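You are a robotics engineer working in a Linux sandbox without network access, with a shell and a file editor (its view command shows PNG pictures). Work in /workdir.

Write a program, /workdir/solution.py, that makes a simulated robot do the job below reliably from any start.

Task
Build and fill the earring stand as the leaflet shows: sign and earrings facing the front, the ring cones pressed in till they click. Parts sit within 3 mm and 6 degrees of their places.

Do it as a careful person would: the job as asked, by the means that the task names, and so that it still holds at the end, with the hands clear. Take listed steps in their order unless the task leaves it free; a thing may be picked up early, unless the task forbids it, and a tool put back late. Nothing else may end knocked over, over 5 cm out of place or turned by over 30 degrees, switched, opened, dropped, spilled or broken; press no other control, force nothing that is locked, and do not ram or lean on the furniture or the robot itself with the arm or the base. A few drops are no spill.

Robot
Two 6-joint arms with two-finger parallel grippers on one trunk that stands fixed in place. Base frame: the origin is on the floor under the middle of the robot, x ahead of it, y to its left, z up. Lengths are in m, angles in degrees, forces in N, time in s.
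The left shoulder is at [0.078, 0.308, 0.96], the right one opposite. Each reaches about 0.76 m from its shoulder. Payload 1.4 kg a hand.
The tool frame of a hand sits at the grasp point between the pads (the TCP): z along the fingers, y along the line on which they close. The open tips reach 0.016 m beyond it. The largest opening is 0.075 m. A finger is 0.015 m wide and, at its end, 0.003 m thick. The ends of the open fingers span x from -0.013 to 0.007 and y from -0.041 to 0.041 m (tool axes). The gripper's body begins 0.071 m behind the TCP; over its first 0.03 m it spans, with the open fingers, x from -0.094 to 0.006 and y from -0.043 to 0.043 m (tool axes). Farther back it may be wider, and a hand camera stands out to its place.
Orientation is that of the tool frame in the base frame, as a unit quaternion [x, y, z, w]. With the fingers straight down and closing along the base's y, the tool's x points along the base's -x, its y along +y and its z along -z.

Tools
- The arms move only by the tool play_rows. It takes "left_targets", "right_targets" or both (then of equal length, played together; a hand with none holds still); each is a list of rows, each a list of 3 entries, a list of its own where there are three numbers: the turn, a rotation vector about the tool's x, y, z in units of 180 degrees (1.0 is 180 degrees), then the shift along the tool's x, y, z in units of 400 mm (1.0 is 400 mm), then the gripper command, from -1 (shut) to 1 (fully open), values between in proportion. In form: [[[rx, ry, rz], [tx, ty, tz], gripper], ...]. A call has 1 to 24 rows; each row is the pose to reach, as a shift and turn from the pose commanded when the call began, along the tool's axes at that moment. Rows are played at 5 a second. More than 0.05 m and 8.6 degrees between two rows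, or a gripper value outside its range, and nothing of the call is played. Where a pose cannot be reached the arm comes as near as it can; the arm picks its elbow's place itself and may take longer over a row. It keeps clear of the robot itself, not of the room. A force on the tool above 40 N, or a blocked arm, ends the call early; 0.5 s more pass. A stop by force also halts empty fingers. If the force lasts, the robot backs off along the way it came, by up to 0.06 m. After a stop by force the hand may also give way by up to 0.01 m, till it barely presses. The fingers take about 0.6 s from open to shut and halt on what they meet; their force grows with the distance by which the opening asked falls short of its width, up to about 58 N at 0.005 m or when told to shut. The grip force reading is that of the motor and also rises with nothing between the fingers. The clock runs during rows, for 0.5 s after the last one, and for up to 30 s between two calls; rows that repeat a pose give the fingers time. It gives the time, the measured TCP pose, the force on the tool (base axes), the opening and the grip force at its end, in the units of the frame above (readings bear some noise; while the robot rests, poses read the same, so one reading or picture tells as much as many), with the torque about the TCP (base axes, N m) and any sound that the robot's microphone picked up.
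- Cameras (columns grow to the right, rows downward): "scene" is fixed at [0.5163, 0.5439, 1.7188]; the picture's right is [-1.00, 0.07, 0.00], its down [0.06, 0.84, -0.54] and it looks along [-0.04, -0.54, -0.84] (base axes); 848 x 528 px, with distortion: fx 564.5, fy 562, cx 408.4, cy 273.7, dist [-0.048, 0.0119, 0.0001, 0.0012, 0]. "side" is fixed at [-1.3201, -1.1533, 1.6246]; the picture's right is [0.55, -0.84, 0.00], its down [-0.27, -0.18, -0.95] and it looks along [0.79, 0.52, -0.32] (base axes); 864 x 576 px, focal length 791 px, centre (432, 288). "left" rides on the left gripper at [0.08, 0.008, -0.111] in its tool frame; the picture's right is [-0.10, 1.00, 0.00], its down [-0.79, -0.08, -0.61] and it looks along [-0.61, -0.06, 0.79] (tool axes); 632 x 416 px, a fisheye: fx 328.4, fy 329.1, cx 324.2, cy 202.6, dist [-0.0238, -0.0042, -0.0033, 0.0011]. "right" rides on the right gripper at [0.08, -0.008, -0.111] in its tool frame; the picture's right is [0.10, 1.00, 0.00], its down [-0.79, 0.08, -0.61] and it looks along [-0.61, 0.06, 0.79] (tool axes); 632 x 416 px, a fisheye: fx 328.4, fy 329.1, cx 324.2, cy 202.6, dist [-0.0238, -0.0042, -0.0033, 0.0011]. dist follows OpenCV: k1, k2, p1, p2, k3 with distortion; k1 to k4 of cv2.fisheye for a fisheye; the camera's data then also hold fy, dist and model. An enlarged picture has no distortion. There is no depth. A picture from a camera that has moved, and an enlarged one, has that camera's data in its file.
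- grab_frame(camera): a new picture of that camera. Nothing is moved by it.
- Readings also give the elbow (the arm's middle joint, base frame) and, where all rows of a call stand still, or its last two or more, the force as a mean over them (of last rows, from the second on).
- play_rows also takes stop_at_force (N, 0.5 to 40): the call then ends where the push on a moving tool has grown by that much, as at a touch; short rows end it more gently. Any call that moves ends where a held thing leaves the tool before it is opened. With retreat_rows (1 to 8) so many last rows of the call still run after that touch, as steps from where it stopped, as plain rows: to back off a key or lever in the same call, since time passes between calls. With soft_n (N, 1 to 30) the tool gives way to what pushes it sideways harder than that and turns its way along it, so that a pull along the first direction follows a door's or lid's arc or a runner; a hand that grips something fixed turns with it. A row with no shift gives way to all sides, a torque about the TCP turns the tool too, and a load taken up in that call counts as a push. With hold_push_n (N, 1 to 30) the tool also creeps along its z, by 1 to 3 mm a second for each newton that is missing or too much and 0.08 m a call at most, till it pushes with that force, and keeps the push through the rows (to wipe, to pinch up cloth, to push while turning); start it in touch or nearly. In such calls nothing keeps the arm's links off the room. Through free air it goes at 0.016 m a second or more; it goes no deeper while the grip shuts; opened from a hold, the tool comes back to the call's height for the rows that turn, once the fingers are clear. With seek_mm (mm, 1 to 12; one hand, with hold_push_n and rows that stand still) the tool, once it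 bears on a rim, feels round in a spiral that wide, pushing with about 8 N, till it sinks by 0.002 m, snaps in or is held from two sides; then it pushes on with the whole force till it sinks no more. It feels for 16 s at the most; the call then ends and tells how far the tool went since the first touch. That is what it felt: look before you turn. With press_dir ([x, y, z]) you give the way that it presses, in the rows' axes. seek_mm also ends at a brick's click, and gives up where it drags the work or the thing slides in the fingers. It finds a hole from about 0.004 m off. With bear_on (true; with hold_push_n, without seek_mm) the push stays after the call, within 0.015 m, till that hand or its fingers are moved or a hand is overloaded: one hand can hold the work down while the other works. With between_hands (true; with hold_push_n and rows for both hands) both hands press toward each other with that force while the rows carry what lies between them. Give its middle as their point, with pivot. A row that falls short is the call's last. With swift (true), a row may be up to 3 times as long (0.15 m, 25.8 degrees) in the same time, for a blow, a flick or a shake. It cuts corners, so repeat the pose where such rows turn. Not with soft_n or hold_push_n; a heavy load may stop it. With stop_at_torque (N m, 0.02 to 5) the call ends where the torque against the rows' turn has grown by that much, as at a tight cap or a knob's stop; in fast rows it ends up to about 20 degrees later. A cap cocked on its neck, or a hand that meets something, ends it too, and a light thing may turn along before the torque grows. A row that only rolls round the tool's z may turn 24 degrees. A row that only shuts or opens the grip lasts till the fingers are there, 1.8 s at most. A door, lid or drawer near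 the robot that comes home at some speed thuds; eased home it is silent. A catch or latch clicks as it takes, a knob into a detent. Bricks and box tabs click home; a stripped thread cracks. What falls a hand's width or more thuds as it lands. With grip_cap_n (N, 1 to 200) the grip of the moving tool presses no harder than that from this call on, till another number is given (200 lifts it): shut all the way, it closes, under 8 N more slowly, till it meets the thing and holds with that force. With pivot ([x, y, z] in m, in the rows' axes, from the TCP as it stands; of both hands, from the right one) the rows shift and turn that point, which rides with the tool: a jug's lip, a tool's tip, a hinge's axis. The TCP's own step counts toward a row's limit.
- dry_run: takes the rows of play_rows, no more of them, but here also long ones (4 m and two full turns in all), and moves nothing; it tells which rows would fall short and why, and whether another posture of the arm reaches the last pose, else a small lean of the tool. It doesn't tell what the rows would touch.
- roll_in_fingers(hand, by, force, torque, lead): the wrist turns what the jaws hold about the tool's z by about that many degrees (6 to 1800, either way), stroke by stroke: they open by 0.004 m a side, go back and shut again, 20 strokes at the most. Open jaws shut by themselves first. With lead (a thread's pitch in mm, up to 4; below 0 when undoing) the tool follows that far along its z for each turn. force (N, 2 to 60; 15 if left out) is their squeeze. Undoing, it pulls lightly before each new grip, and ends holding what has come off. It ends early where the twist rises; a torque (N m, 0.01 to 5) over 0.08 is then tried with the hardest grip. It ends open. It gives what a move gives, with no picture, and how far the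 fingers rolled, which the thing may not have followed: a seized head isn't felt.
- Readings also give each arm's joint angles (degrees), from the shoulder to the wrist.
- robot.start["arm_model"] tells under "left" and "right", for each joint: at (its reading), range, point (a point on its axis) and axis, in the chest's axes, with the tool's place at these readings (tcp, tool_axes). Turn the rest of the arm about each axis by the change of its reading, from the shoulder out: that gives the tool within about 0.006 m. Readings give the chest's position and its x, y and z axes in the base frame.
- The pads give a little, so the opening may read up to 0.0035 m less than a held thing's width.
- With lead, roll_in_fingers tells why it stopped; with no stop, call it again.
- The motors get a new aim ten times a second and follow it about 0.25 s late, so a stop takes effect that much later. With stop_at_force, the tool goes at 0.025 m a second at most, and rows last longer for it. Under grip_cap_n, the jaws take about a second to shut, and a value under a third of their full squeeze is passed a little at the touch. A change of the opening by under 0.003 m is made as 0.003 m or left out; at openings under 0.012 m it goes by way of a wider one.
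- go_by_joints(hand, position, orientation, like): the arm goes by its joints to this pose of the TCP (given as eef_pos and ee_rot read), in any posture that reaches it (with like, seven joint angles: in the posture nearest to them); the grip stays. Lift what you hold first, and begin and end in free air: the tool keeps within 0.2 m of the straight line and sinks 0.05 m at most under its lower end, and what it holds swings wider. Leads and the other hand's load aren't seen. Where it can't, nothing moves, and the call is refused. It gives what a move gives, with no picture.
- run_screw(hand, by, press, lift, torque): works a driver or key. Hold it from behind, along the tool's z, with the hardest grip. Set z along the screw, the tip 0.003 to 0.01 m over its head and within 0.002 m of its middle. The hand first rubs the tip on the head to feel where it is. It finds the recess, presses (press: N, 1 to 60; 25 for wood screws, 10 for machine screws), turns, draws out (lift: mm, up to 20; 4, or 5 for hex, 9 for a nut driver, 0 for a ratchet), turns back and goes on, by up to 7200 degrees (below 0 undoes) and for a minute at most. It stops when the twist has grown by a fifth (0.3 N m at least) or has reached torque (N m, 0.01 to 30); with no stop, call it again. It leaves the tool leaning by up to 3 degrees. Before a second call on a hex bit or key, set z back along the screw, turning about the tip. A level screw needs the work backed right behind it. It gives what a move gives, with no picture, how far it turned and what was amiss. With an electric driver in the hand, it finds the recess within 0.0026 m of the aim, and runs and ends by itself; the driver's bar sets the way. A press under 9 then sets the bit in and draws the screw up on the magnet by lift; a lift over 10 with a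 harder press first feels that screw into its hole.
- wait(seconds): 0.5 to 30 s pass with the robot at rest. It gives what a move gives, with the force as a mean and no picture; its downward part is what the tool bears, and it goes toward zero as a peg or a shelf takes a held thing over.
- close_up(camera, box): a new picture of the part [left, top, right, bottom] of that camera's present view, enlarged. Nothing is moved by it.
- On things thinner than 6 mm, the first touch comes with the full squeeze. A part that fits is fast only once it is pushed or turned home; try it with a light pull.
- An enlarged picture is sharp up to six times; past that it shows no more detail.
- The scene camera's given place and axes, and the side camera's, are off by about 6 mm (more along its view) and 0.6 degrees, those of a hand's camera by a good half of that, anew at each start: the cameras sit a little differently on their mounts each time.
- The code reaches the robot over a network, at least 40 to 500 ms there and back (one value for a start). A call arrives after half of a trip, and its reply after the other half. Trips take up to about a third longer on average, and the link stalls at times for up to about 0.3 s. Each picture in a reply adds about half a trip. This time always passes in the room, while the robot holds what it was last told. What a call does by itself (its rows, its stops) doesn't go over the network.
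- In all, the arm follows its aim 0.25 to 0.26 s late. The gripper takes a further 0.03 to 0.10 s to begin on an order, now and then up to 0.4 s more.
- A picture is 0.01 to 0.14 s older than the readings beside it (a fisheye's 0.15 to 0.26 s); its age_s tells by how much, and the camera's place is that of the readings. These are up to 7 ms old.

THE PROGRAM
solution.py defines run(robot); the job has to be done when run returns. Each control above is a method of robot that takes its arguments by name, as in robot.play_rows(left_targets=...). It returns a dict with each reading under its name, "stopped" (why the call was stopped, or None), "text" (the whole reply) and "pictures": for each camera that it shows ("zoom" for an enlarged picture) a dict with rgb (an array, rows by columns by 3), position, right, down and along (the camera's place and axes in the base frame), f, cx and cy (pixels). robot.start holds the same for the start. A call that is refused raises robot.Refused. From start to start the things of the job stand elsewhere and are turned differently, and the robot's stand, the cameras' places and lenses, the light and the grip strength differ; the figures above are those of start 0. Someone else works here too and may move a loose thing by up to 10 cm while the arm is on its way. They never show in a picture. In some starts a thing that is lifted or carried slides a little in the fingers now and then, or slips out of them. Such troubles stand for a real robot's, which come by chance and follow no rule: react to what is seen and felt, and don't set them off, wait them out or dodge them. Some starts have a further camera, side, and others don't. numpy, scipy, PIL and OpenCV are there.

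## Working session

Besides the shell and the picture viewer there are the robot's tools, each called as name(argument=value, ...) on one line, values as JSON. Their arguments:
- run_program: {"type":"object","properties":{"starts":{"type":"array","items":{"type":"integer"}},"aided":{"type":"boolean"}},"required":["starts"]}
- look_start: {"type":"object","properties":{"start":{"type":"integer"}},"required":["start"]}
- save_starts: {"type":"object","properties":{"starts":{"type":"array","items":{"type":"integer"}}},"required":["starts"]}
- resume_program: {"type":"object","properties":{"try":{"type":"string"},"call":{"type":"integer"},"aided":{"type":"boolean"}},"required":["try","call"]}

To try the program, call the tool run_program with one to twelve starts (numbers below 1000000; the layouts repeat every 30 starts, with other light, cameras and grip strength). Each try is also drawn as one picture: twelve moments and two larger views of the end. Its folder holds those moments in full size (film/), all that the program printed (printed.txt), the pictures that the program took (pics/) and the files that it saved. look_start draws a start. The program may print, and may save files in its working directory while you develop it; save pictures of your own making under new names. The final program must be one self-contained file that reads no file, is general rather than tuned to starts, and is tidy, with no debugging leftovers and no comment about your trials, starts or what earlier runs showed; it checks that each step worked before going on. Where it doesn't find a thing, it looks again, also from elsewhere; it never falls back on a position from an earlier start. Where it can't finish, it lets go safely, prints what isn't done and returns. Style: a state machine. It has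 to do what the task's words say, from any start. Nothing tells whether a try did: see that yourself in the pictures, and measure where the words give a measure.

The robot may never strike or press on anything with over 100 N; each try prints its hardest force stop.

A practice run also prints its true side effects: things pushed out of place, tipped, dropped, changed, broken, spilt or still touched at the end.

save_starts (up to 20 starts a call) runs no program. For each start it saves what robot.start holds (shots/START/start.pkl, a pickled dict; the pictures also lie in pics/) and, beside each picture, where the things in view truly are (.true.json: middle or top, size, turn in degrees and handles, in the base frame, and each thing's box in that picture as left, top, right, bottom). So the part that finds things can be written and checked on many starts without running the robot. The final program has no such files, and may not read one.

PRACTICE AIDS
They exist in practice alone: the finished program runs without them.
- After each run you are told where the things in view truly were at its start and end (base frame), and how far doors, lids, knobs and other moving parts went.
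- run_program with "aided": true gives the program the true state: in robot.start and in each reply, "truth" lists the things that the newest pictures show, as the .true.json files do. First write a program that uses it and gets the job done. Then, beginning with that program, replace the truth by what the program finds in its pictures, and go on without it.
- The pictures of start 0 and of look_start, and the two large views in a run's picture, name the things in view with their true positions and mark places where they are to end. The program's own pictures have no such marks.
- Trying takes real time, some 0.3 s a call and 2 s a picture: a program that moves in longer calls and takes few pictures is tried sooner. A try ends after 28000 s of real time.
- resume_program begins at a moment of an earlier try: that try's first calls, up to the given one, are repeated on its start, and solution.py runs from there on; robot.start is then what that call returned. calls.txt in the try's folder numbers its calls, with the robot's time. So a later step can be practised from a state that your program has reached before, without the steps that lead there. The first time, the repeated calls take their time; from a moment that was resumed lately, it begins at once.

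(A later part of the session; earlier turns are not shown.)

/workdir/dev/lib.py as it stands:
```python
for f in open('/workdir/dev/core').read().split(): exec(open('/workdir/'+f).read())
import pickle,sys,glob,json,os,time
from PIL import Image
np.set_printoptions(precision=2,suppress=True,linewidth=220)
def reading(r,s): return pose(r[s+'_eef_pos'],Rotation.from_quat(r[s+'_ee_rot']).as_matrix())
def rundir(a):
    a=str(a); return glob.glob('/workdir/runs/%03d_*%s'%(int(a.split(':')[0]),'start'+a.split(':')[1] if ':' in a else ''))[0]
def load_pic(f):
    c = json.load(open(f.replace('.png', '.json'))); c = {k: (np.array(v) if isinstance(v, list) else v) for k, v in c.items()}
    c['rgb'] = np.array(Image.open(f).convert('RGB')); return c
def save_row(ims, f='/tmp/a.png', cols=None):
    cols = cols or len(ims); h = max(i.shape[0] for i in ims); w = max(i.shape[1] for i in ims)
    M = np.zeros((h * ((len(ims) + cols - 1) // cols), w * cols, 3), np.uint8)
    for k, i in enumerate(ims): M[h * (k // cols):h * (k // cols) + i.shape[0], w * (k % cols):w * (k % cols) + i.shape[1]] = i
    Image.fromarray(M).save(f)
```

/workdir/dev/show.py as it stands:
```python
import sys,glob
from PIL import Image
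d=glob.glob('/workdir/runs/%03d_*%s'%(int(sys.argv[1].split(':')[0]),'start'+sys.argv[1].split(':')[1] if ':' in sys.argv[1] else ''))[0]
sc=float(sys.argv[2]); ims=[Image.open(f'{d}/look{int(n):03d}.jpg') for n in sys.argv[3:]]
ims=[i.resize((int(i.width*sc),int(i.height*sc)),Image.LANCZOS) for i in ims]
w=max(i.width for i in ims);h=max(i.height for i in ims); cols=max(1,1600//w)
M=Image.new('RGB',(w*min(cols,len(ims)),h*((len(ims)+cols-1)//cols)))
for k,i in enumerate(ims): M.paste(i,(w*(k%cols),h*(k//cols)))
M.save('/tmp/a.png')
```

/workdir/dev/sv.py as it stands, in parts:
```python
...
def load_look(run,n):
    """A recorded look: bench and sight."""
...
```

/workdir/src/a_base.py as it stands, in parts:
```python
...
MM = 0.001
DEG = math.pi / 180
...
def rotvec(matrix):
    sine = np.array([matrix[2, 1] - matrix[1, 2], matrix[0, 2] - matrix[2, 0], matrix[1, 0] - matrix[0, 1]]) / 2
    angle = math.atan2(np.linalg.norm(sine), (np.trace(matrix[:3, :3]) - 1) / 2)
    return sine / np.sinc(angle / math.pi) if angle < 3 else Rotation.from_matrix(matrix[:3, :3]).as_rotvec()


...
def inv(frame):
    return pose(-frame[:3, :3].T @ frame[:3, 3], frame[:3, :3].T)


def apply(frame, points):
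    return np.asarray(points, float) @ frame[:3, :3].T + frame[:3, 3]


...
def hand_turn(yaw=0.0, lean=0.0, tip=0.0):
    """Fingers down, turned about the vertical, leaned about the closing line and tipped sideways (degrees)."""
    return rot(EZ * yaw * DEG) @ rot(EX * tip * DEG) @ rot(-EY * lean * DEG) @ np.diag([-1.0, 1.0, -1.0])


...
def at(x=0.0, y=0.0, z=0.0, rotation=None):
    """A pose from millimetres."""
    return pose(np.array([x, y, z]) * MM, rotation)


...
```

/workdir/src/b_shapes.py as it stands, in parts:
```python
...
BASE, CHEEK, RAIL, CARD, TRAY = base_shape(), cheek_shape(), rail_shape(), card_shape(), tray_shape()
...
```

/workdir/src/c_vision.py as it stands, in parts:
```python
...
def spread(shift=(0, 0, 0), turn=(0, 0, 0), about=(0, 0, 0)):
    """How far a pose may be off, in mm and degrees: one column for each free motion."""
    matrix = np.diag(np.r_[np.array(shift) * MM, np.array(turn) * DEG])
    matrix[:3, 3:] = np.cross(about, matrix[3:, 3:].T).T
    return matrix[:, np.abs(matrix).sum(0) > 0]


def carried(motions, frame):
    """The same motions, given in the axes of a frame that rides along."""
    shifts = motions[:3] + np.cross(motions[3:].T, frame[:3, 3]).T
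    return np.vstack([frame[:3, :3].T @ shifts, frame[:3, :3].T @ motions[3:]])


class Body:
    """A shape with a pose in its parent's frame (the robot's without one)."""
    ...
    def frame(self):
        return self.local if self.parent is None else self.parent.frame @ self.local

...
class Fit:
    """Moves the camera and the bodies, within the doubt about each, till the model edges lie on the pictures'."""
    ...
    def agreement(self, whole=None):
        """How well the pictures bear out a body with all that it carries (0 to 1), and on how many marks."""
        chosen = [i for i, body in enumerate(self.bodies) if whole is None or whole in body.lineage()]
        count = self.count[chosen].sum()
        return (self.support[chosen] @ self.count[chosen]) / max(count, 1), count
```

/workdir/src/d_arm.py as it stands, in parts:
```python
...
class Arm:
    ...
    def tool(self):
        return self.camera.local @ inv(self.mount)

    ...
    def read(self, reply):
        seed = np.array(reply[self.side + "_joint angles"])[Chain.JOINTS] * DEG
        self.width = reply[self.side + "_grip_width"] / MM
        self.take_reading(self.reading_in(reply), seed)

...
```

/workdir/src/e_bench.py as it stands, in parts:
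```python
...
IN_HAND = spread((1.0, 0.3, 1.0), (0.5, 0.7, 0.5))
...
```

View /tmp/a.png

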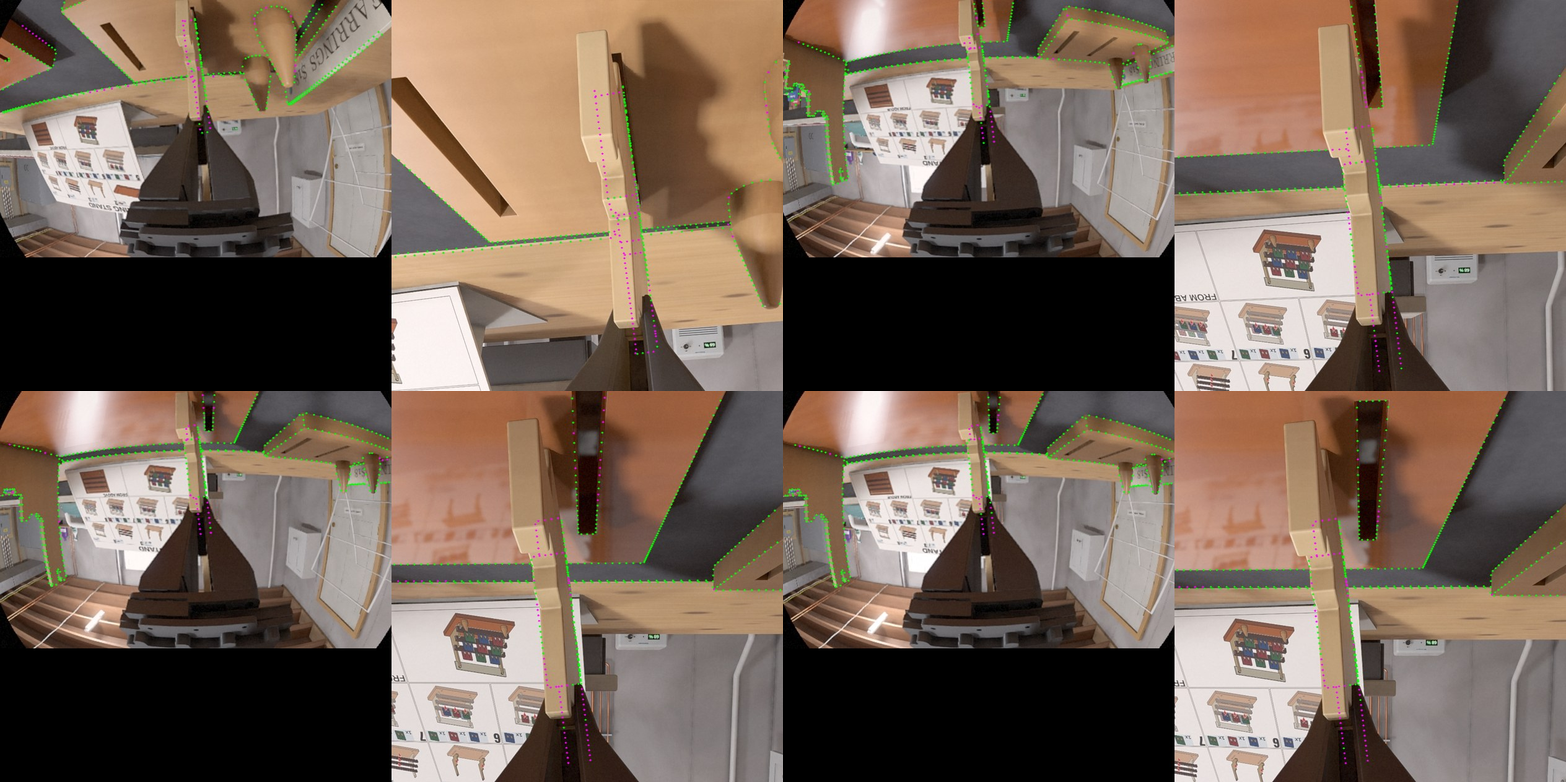

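```bash
cd /workdir; grep -E " look0(2[5-9]|3[0-7])" runs/031_start146/log.txt | cut -c1-150; cat dev/t_hand2.py
cat > /tmp/t.py <<'EOF'
exec(open('/workdir/dev/sv.py').read())
run='31:146'; d=rundir(run)
for n in (37,):
    b,s=load_look(run,n); L=pickle.load(open(d+'/look%03d.pkl'%n,'rb')); tool=L['camera']@inv(L['mount'])
    log=pickle.load(open(d+'/log.pkl','rb')); print('mount',L['mount'][:3,3]/MM, L['width'])
    grip=at(64,0,36,hand_turn(0,42)); grip=grip@at(-0.5,0,-0.5)
    for name,doubt in (('inhand',IN_HAND),('3x',3*IN_HAND),('wide',spread((1.5,1.2,1.5),(1.2,1,1.2)))):
      for starts in (1500,6000):
        p=Body(CHEEK,tool@inv(grip)); f=Fit([s],[p],{p:carried(doubt,inv(grip))},starts=starts)
        g=inv(tool)@p.frame@grip; print(name,starts,'%.2f/%d ev %.0f'%(*f.agreement(),f.evidence),g[:3,3]/MM,rotvec(g)/DEG)
EOF
python /tmp/t.py
```

```text
[107]      look025 l 0.73/579 cam 1.7 0.1 base 0.82/193 moved 4.9 1.5 0.1s
[110]      look026 l 0.73/979 cam 2.9 0.3 cheek 0.72/318 moved 0.2 0.2 0.2s
[113]      look027 l 0.71/1013 cam 1.3 0.1 cheek 0.74/339 moved 0.3 0.4 0.7s
[120]      look028 l 0.71/840 cam 0.7 0.2 cheek 0.74/272 moved 0.4 0.3 0.5s
[123]      look029 l 0.76/1131 cam 3.5 0.4 cheek 0.79/273 moved 0.1 0.1 base 0.86/198 moved 0.3 0.1 0.2s
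[126]      look030 l 0.77/1102 cam 1.8 0.3 cheek 0.80/273 moved 0.1 0.1 base 0.91/213 moved 0.2 0.3 0.2s
[129]      look031 l 0.76/1113 cam 0.8 0.1 cheek 0.79/274 moved 0.1 0.0 base 0.89/219 moved 0.1 0.1 0.2s
[144]      look032 l 0.75/970 cam 1.7 0.2 cheek 0.81/204 moved 0.1 0.1 base 0.85/202 moved 0.1 0.1 0.2s
[149]      look033 l 0.74/1194 cam 1.0 0.2 base 0.80/538 moved 0.1 0.1 cheek 0.78/342 moved 0.4 0.2 0.3s
[153]      look034 l 0.73/765 cam 1.8 0.2 cheek 0.72/332 moved 0.4 0.5 0.2s
[156]      look035 l 0.71/804 cam 1.1 0.1 cheek 0.73/333 moved 0.1 0.2 0.6s
[159]      look036 l 0.71/817 cam 0.9 0.2 cheek 0.72/337 moved 0.1 0.0 0.6s
[168]      look037 l 0.62/748 cam 0.6 0.2 cheek 0.46/268 moved 2.9 5.3 1.7s
exec(open('/workdir/dev/sv.py').read())
Bench.note=lambda s,w,v,body,fit: print('  ',w,'%.0f'%v,(body.frame[:3,3]/MM).round(),(rotvec(body.frame)/DEG).round(),fit and '%.2f/%d ev %.0f'%(*fit.agreement(),fit.evidence))
class A:
    tool=property(lambda s: s.camera.local@inv(s.mount))
    def grip_pose(s): return inv(s.mount@s.load.local)
run=sys.argv[1]
for n in map(int,sys.argv[2:]):
    b,s=load_look(run,n); L=pickle.load(open(rundir(run)+'/look%03d.pkl'%n,'rb'))
    a=A(); a.camera=s.camera; a.mount=L['mount']; fr=[f for _,f,_,h in L['parts'] if h][0]
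    a.load=next(p for p in b.parts if np.allclose(p.frame,fr)); a.load.rest_on(a.camera,fr)
    g=a.grip_pose(); t=time.time(); b.search_hand(s,a); h=a.grip_pose()
    print(n,(g[:3,3]/MM).round(),'%.0f'%(math.atan2(g[0,2],-g[2,2])/DEG),'->',(h[:3,3]/MM).round(),'%.0f'%(math.atan2(h[0,2],-h[2,2])/DEG),'%.1fs'%(time.time()-t))
mount [  84.14    9.2  -111.8 ] 5.5
inhand 1500 0.38/271 ev -7 [-0.96  0.35 -0.7 ] [-0.75 -0.12  0.59]
inhand 6000 0.38/271 ev -6 [-0.98  0.34 -0.67] [-0.76 -0.13  0.59]
3x 1500 0.51/282 ev 25 [ 3.93 -0.24  3.57] [-1.01 -3.21  0.45]
3x 6000 0.47/247 ev 21 [5.23 0.31 0.96] [ 4.7  -2.39 -1.91]
wide 1500 0.40/278 ev -6 [-1.08 -0.57 -1.89] [-1.25 -0.84  1.57]
wide 6000 0.40/278 ev -6 [-1.08 -0.59 -1.87] [-1.26 -0.82  1.59]
```

```bash
cd /workdir; cat > dev/inhand.py <<'EOF'
# true centre of the nearest named thing in the read tool frame: RUN:START side name a b
exec(open('/workdir/dev/lib.py').read())
log=pickle.load(open(rundir(sys.argv[1])+'/log.pkl','rb')); s=sys.argv[2]; last=None
for i in range(int(sys.argv[4]),int(sys.argv[5])+1):
    n,k,r=log[i]
    if s+'_eef_pos' in r: last=r
    if 'truth' not in r or last is None: continue
    T=reading(last,s); c=[t for t in r['truth'] if sys.argv[3] in t['name']]
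    if not c: continue
    t=min(c,key=lambda t:np.linalg.norm(np.array(t['centre'])-T[:3,3]))
    print(i,n[:4],(apply(inv(T),t['centre'])/MM).round(),'yaw',t['yaw'],'tilt',t['tilt'],'w %.1f'%(last[s+'_grip_width']*1000),'lean %.0f'%(math.acos(-T[2,2])/DEG))
EOF
python dev/inhand.py 31:146 left cheek 161 170; python dev/inhand.py 31:146 left cheek 115 121; python dev/show.py 31:146 1.2 28 37
```

```text
161 play [-28.   3. -18.] yaw -90.0 tilt 0 w 5.5 lean 45
162 play [-27.   3. -18.] yaw -90.0 tilt 0 w 5.5 lean 45
163 play [-16.   1. -10.] yaw -90.0 tilt 1 w 5.5 lean 46
164 play [-17.   2. -11.] yaw -90.0 tilt 1 w 5.5 lean 46
165 grab [-17.   2. -11.] yaw -90.0 tilt 1 w 5.5 lean 46
166 clos [-17.   2. -11.] yaw -90.0 tilt 1 w 5.5 lean 46
167 grab [-17.   2. -11.] yaw -90.0 tilt 1 w 5.5 lean 46
168 clos [-17.   2. -11.] yaw -90.0 tilt 1 w 5.5 lean 46
169 play [-14.   6.  -8.] yaw -89.0 tilt 9 w 5.5 lean 56
170 grab [-14.   6.  -8.] yaw -89.0 tilt 9 w 5.5 lean 56
115 play [-28.   3. -20.] yaw -90.0 tilt 0 w 5.3 lean 45
116 play [-27.   3. -19.] yaw -90.0 tilt 0 w 5.3 lean 45
117 play [-26.   4. -19.] yaw -90.0 tilt 0 w 5.3 lean 45
118 play [-26.   2. -19.] yaw -90.0 tilt 1 w 5.3 lean 46
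119 grab [-26.   2. -19.] yaw -90.0 tilt 1 w 5.3 lean 46
120 clos [-26.   2. -19.] yaw -90.0 tilt 1 w 5.3 lean 46
121 play [-28.  10. -15.] yaw -90.0 tilt 8 w 5.3 lean 40
```

View /tmp/a.png

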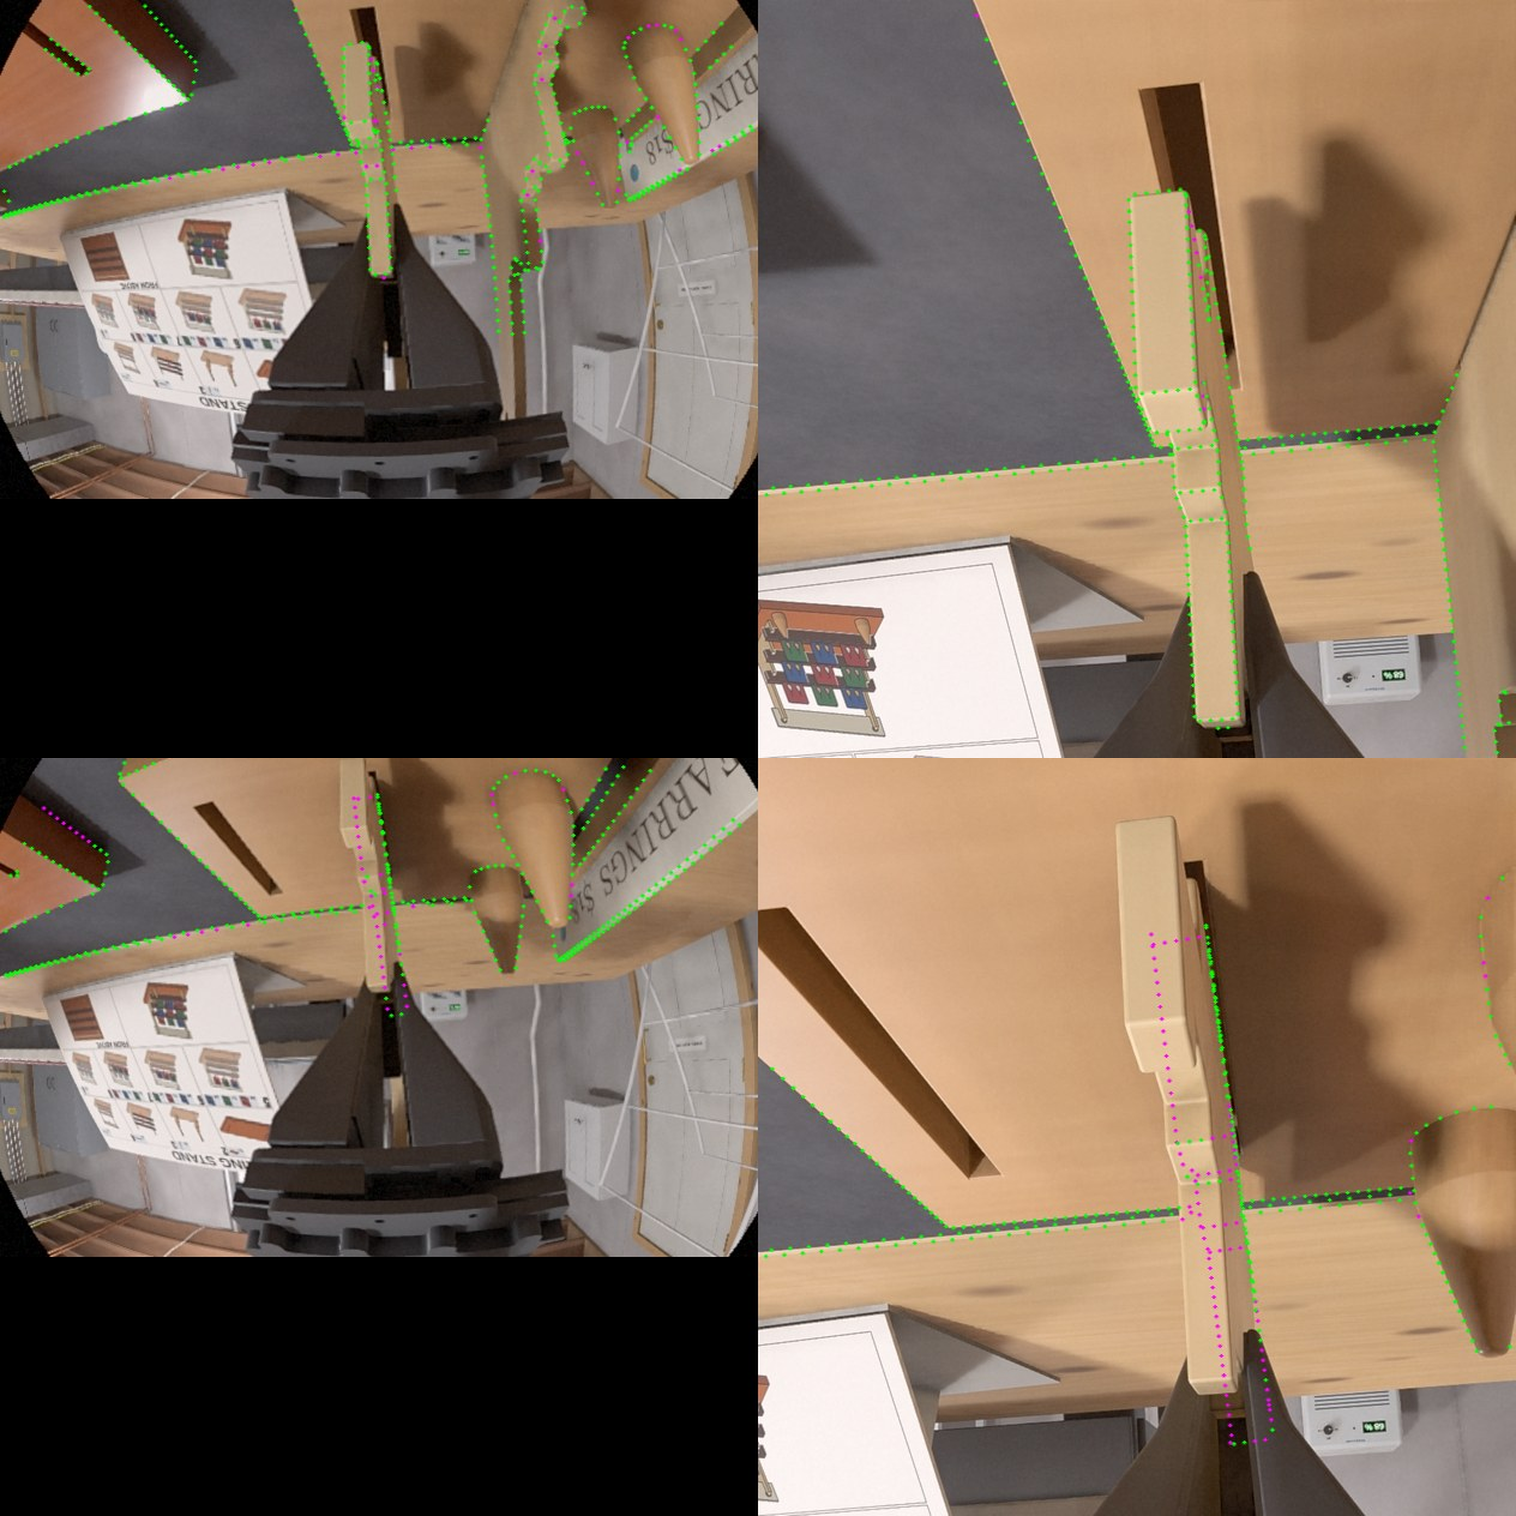

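```bash
cd /workdir; awk -F'[][]' '/^\[/{p=($2>=805 && $2<=900)} p' runs/031_start135/log.txt | grep -v -E "~review|sits" | sed -E 's/ +/ /g; s/\[ /[/g; s/\[0. 0. 0.\]//g' | cut -c1-170; python dev/inhand.py 31:135 left cone 818 868 | awk '{k=$3 $4 $5 $9; if (k!=p) print; p=k}'
```

```text
[810] look164 l 0.70/826 cam 0.8 0.2 ring cone 0.78/54 moved 0.6 0.4 base 0.69/511 moved 0.1 0.2 cheek 0.66/6 moved 0.1 0.0 cheek 0.00/0 moved 0.0 0.0 0.6s
[810] [-6.1 1.7 10. ] [-4.7 2.1 9.9] [-4.2 2.3 9.9] [-1.5 3. 10.2] [2.1 1.8 9.5] [2.7 0.3 9.3]
 pressed [4.7 -2.4 10.5] [-1.3 -1.1 -0.1]
[810] FAILED  
[814] look165 l 0.68/1025 cam 0.5 0.1 ring cone 0.78/53 moved 0.3 0.2 base 0.67/648 moved 0.4 0.4 cheek 0.83/41 moved 0.3 0.5 cheek 0.00/0 moved 0.0 0.0 0.8s
[817] look166 l 0.70/807 cam 0.6 0.1 ring cone 0.82/54 moved 0.2 0.2 base 0.69/514 moved 0.3 0.2 cheek 0.82/10 moved 0.3 0.0 cheek 0.00/0 moved 0.0 0.0 0.5s
[817] hover [-0.7 0.3 0. ] [0.1 0.1 -0.1]
[828] look167 l 0.72/831 cam 1.4 0.2 ring cone 0.65/51 moved 0.8 0.2 base 0.73/513 moved 0.3 0.4 cheek 0.90/7 moved 0.0 0.0 cheek 0.00/0 moved 0.0 0.0 0.6s
[828] [-6. 0.7 10.2] [-4.8 1. 10.1] [-3.9 1.5 10.1] [5.6 5.4 10.4] [7.3 3.2 10.1] [6.7 3. 9.8]
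 pressed [8.2 1.7 11.3] [-0.8 -1.6 0.6]
[828] FAILED  
[832] look168 l 0.68/1011 cam 0.1 0.1 ring cone 0.76/51 moved 0.5 0.2 base 0.67/645 moved 0.2 0.4 cheek 0.83/43 moved 0.3 0.1 cheek 0.00/0 moved 0.0 0.0 0.6s
[835] look169 l 0.71/802 cam 0.3 0.2 ring cone 0.75/52 moved 0.3 0.2 base 0.71/509 moved 0.3 0.2 cheek 0.83/6 moved 0.3 0.1 cheek 0.00/0 moved 0.0 0.0 0.6s
[835] hover [-0.4 0.3 -0.1] [0.3 0.5 0.4]
[846] look170 l 0.71/860 cam 0.6 0.1 ring cone 0.67/53 moved 1.9 0.9 base 0.72/539 moved 0.3 0.4 cheek 0.71/7 moved 0.0 0.4 cheek 0.00/0 moved 0.0 0.0 0.6s
[846] [-5.2 1. 10.3] [-4.5 1.5 10.3] [-3.5 1.4 10.4] [2.1 3.6 10.4] [1.3 1.4 10.2] [0.9 0.4 9.7]
 pressed [3.7 -2. 10.9] [-1. -0.3 -0.7]
[846] FAILED  
[850] look171 l 0.67/1028 cam 0.6 0.2 ring cone 0.62/50 moved 0.7 0.1 base 0.68/662 moved 0.1 0.4 cheek 0.82/41 moved 0.3 0.5 cheek 0.00/0 moved 0.0 0.0 0.7s
[853] look172 l 0.71/823 cam 0.3 0.2 ring cone 0.68/51 moved 0.4 0.2 base 0.72/524 moved 0.2 0.2 cheek 0.82/6 moved 0.2 0.0 cheek 0.00/0 moved 0.0 0.0 0.7s
[853] hover [0.6 0.1 0. ] [-0. 0.5 -0.1]
[866] look173 l 0.69/902 cam 0.2 0.3 ring cone 0.59/52 moved 1.1 0.2 base 0.68/566 moved 0.1 0.1 cheek 0.68/9 moved 0.1 0.3 cheek 0.00/0 moved 0.0 0.0 1.4s
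[866] ~hand 21.51 [-1. 1. 25.] [18. 11. -0.] 0.59/51 ev 11
[866] TROUBLE the ring cone has slid in the fingers  
[872] look174 r 0.64/676 cam 3.6 0.2 0.1s
[875] look175 r 0.58/592 cam 1.8 0.1 0.2s
[878] look176 l 0.67/716 cam 2.7 0.2 0.1s
[880] look177 l 0.65/546 cam 2.3 0.2 0.2s
[885] look178 r 0.64/697 cam 1.9 0.2 0.1s
[888] look179 r 0.58/591 cam 0.5 0.2 0.3s
[891] look180 l 0.66/725 cam 1.1 0.1 0.2s
[893] look181 l 0.65/554 cam 1.2 0.1 0.2s
[897] look182 r 0.65/915 cam 3.2 0.4 0.1s
[899] look183 r 0.65/854 cam 2.4 0.2 0.2s
818 play [-14.  -6.   2.] yaw -91.0 tilt 12 w 24.6 lean 42
819 play [-14.  -6.   1.] yaw -91.0 tilt 12 w 24.6 lean 42
820 play [-14.  -7.   1.] yaw -91.0 tilt 12 w 24.6 lean 42
821 play [-14.  -8.   1.] yaw -91.0 tilt 12 w 24.6 lean 42
822 play [-14.  -7.   2.] yaw -90.0 tilt 11 w 24.6 lean 42
823 play [-15.  -4.   0.] yaw -88.0 tilt 7 w 24.6 lean 46
824 play [-16.  -3.   0.] yaw -88.0 tilt 6 w 24.6 lean 47
826 play [-16.  -6.   1.] yaw -89.0 tilt 6 w 24.6 lean 47
829 play [-14.  -5.   1.] yaw -89.0 tilt 5 w 24.6 lean 48
830 play [-13.  -7.   3.] yaw -91.0 tilt 15 w 24.6 lean 41
833 play [-14.  -7.   2.] yaw -90.0 tilt 15 w 24.6 lean 42
836 play [-14.  -7.   2.] yaw -91.0 tilt 14 w 24.6 lean 43
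838 play [-14.  -8.   2.] yaw -91.0 tilt 14 w 24.6 lean 43
841 play [-16.  -5.   1.] yaw -89.0 tilt 8 w 24.6 lean 47
842 play [-16.  -5.   0.] yaw -89.0 tilt 10 w 24.6 lean 47
843 play [-17.  -5.   1.] yaw -89.0 tilt 12 w 24.6 lean 47
844 play [-16.  -6.   1.] yaw -90.0 tilt 11 w 24.6 lean 48
847 play [-15.  -5.   1.] yaw -89.0 tilt 9 w 24.6 lean 50
848 play [-14.  -7.   3.] yaw -91.0 tilt 19 w 24.6 lean 43
849 grab [-13.  -7.   3.] yaw -91.0 tilt 19 w 24.6 lean 43
851 play [-15.  -7.   3.] yaw -91.0 tilt 19 w 24.6 lean 44
854 play [-14.  -6.   3.] yaw -91.0 tilt 18 w 24.6 lean 44
855 play [-15.  -6.   2.] yaw -91.0 tilt 18 w 24.6 lean 44
856 play [-15.  -7.   2.] yaw -91.0 tilt 18 w 24.6 lean 44
857 play [-15.  -8.   3.] yaw -91.0 tilt 18 w 24.6 lean 44
858 play [-14.  -9.   3.] yaw -91.0 tilt 18 w 24.6 lean 44
859 play [-17.  -6.   2.] yaw -90.0 tilt 18 w 24.6 lean 48
860 play [-17.  -5.   2.] yaw -90.0 tilt 19 w 24.6 lean 49
861 play [-18.  -7.   2.] yaw -90.0 tilt 19 w 24.6 lean 49
862 play [-16.  -6.   2.] yaw -90.0 tilt 19 w 24.6 lean 50
867 play [-16.  -5.   2.] yaw -90.0 tilt 18 w 24.6 lean 50
```

```bash
cd /workdir; awk -F'[][]' '/^\[/{p=($2>=729 && $2<=815)} p' runs/031_start134/log.txt | grep -v -E "~review|sits" | sed -E 's/ +/ /g; s/\[ /[/g; s/\[0. 0. 0.\]//g' | cut -c1-150; python dev/inhand.py 31:134 right "red earring" 729 800 | awk '{k=$3 $4 $5 $9; if (k!=p) print; p=k}'
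```

```text
[729] grip 43.4 [0.4 -1.1 -0.9] [0. -0. 0.5]
[731] lifted [1.5 -0.2 9.8] [0.2 -0.5 0.2]
[734] look138 r 0.82/751 cam 0.5 0.2 card 0.90/129 moved 5.2 0.8 0.6s
[740] look139 r 0.72/1371 cam 2.6 0.2 card 0.57/117 moved 8.1 2.6 base 0.75/878 moved 0.4 0.2 cheek 0.80/29 moved 1.1 0.9 cheek 0.79/91 moved 1.5 0.3 
[740] ~hand 54.09 [1. 0. 12.] [-0. -3. 0.] 0.54/119 ev 16
[740] TROUBLE the card has slid in the fingers  
[743] look140 r 0.77/1341 cam 2.1 0.1 card 0.91/138 moved 0.1 0.1 base 0.78/816 moved 0.1 0.1 cheek 0.80/28 moved 0.0 0.0 cheek 0.77/95 moved 0.2 0.1 
[746] look141 r 0.75/1234 cam 1.0 0.0 card 0.88/139 moved 0.1 0.1 base 0.74/821 moved 0.2 0.1 cheek 0.70/41 moved 0.9 0.4 cheek 0.79/94 moved 0.2 0.1 
[746] hover [-1.2 -1.5 0.3] [-0.2 1. 0.3]
[749] look142 r 0.74/1179 cam 0.5 0.1 card 0.89/138 moved 0.1 0.1 base 0.73/779 moved 0.1 0.1 cheek 0.71/42 moved 0.4 0.2 cheek 0.79/94 moved 0.1 0.1 
[749] hover [0.1 -0.9 -2.6] [-0.1 0.5 0.2]
[754] [-3.5 -0.1 10.9] [-1.7 -0.9 11.2] [-0.9 -1.2 11. ] [4.5 -0.7 10.4]
 pressed MISSED [4.5 -0.7 10.4] 
[754] FAILED  
[758] look143 r 0.75/1336 cam 1.3 0.1 card 0.79/145 moved 2.2 0.8 base 0.77/816 moved 0.2 0.1 cheek 0.76/28 moved 0.2 0.1 cheek 0.74/91 moved 0.2 0.1 
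[761] look144 r 0.74/1277 cam 0.6 0.0 card 0.83/147 moved 0.6 0.3 base 0.73/877 moved 0.2 0.2 cheek 0.69/40 moved 0.2 0.1 cheek 0.79/109 moved 0.2 0.1
[761] hover [-0.7 0.9 2.4] [0.1 0.5 -0. ]
[766] [-3.5 0.6 10.6] [-2.4 -0.1 10.5] [-0.4 -0.7 10.4] [4.7 -1.8 8.9]
 pressed MISSED [4.7 -1.8 8.9] 
[766] FAILED  
[770] look145 r 0.76/1291 cam 0.9 0.1 card 0.80/155 moved 5.1 2.4 base 0.77/769 moved 0.3 0.2 cheek 0.82/21 moved 0.7 0.2 cheek 0.75/88 moved 0.2 0.2 
[773] look146 r 0.73/1242 cam 0.7 0.1 card 0.77/155 moved 0.1 0.1 base 0.73/852 moved 0.1 0.1 cheek 0.72/32 moved 0.4 0.2 cheek 0.81/97 moved 0.1 0.1 
[773] hover [-0. 0.1 0.8] [-0.2 0.9 -0. ]
[778] [-1.1 0.7 10.5] [0.6 0.2 9.9] [1.8 -0. 10. ] [6.7 -1.9 8.8]
 pressed MISSED [6.7 -1.9 8.8] 
[778] FAILED  
[782] look147 r 0.75/1239 cam 0.8 0.1 card 0.75/161 moved 3.7 1.5 base 0.78/716 moved 0.2 0.1 cheek 0.81/20 moved 0.4 0.4 cheek 0.76/90 moved 0.2 0.1 
[785] look148 r 0.73/1214 cam 0.7 0.2 card 0.71/162 moved 0.2 0.1 base 0.73/839 moved 0.1 0.1 cheek 0.76/27 moved 0.3 0.2 cheek 0.82/100 moved 0.2 0.5
[785] hover [-1.1 -0.9 0.1] [0.1 0.1 0.5]
[798] look149 r 0.65/1175 cam 1.5 0.2 card 0.48/123 moved 0.3 0.3 base 0.66/871 moved 0.7 0.1 cheek 0.57/15 moved 0.3 0.2 cheek 0.78/104 moved 0.1 0.1
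[798] ~hand 57.56 [-3. -0. 30.] [-0. 24. 0.] 0.42/163 ev 1
[798] TROUBLE the card has slid in the fingers  
[802] look150 r 0.74/714 cam 3.7 0.3 0.1s
[804] look151 r 0.69/602 cam 1.7 0.2 0.1s
[807] look152 l 0.71/667 cam 1.1 0.2 0.1s
[809] look153 l 0.70/566 cam 0.7 0.1 0.2s
[813] look154 r 0.74/684 cam 2.2 0.1 0.1s
[815] look155 r 0.72/770 cam 2.0 0.2 0.2s
729 play [11. -1.  9.] yaw -90.0 tilt 2 w 43.4 lean 50
730 play [11. -0.  8.] yaw -90.0 tilt 2 w 43.4 lean 51
731 play [11. -0.  9.] yaw -90.0 tilt 2 w 43.4 lean 51
732 play [14. -0. 12.] yaw -89.0 tilt 4 w 43.4 lean 53
735 play [24.  0. 16.] yaw -87.0 tilt 9 w 43.4 lean 41
736 play [25. -4. 20.] yaw -89.0 tilt 7 w 43.4 lean 43
741 play [26. -2. 18.] yaw -88.0 tilt 8 w 43.4 lean 42
744 play [26. -2. 19.] yaw -89.0 tilt 8 w 43.4 lean 42
747 play [26. -3. 19.] yaw -89.0 tilt 7 w 43.4 lean 43
750 play [25. -3. 19.] yaw -89.0 tilt 7 w 43.4 lean 43
752 play [26. -3. 19.] yaw -89.0 tilt 7 w 43.4 lean 43
753 play [26. -3. 18.] yaw -89.0 tilt 8 w 43.4 lean 43
755 play [26. -4. 18.] yaw -90.0 tilt 2 w 43.4 lean 53
756 play [27. -2. 16.] yaw -89.0 tilt 10 w 43.4 lean 44
759 play [27. -3. 17.] yaw -89.0 tilt 10 w 43.4 lean 44
763 play [26. -3. 18.] yaw -89.0 tilt 10 w 43.4 lean 44
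764 play [26. -2. 17.] yaw -89.0 tilt 10 w 43.4 lean 44
765 play [27. -2. 16.] yaw -89.0 tilt 10 w 43.4 lean 44
766 play [27. -3. 15.] yaw -89.0 tilt 13 w 43.7 lean 45
767 play [27. -4. 16.] yaw -90.0 tilt 6 w 43.7 lean 54
768 play [28. -2. 14.] yaw -89.0 tilt 15 w 43.7 lean 44
771 play [28. -3. 15.] yaw -89.0 tilt 12 w 43.7 lean 47
774 play [28. -4. 15.] yaw -89.0 tilt 13 w 43.7 lean 48
775 play [27. -3. 15.] yaw -89.0 tilt 13 w 43.7 lean 48
776 play [28. -3. 13.] yaw -89.0 tilt 14 w 43.7 lean 48
778 play [28. -3. 13.] yaw -90.0 tilt 15 w 43.7 lean 49
779 play [28. -5. 14.] yaw -90.0 tilt 8 w 43.7 lean 58
780 play [30. -3. 13.] yaw -89.0 tilt 17 w 43.7 lean 48
783 play [29. -3. 12.] yaw -89.0 tilt 15 w 43.7 lean 50
786 play [28. -4. 13.] yaw -89.0 tilt 15 w 43.7 lean 50
787 play [28. -3. 13.] yaw -89.0 tilt 16 w 43.7 lean 50
788 play [28. -2. 12.] yaw -89.0 tilt 16 w 43.7 lean 50
789 play [29. -3. 11.] yaw -90.0 tilt 17 w 43.7 lean 50
790 play [30. -3. 11.] yaw -90.0 tilt 18 w 43.7 lean 50
791 play [28. -5.  8.] yaw -91.0 tilt 19 w 43.4 lean 59
792 play [28. -5.  9.] yaw -91.0 tilt 19 w 43.4 lean 60
793 play [28. -5.  8.] yaw -91.0 tilt 19 w 43.4 lean 60
794 play [30. -4.  6.] yaw -91.0 tilt 19 w 43.4 lean 60
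799 play [30. -4.  7.] yaw -90.0 tilt 19 w 43.4 lean 60
```

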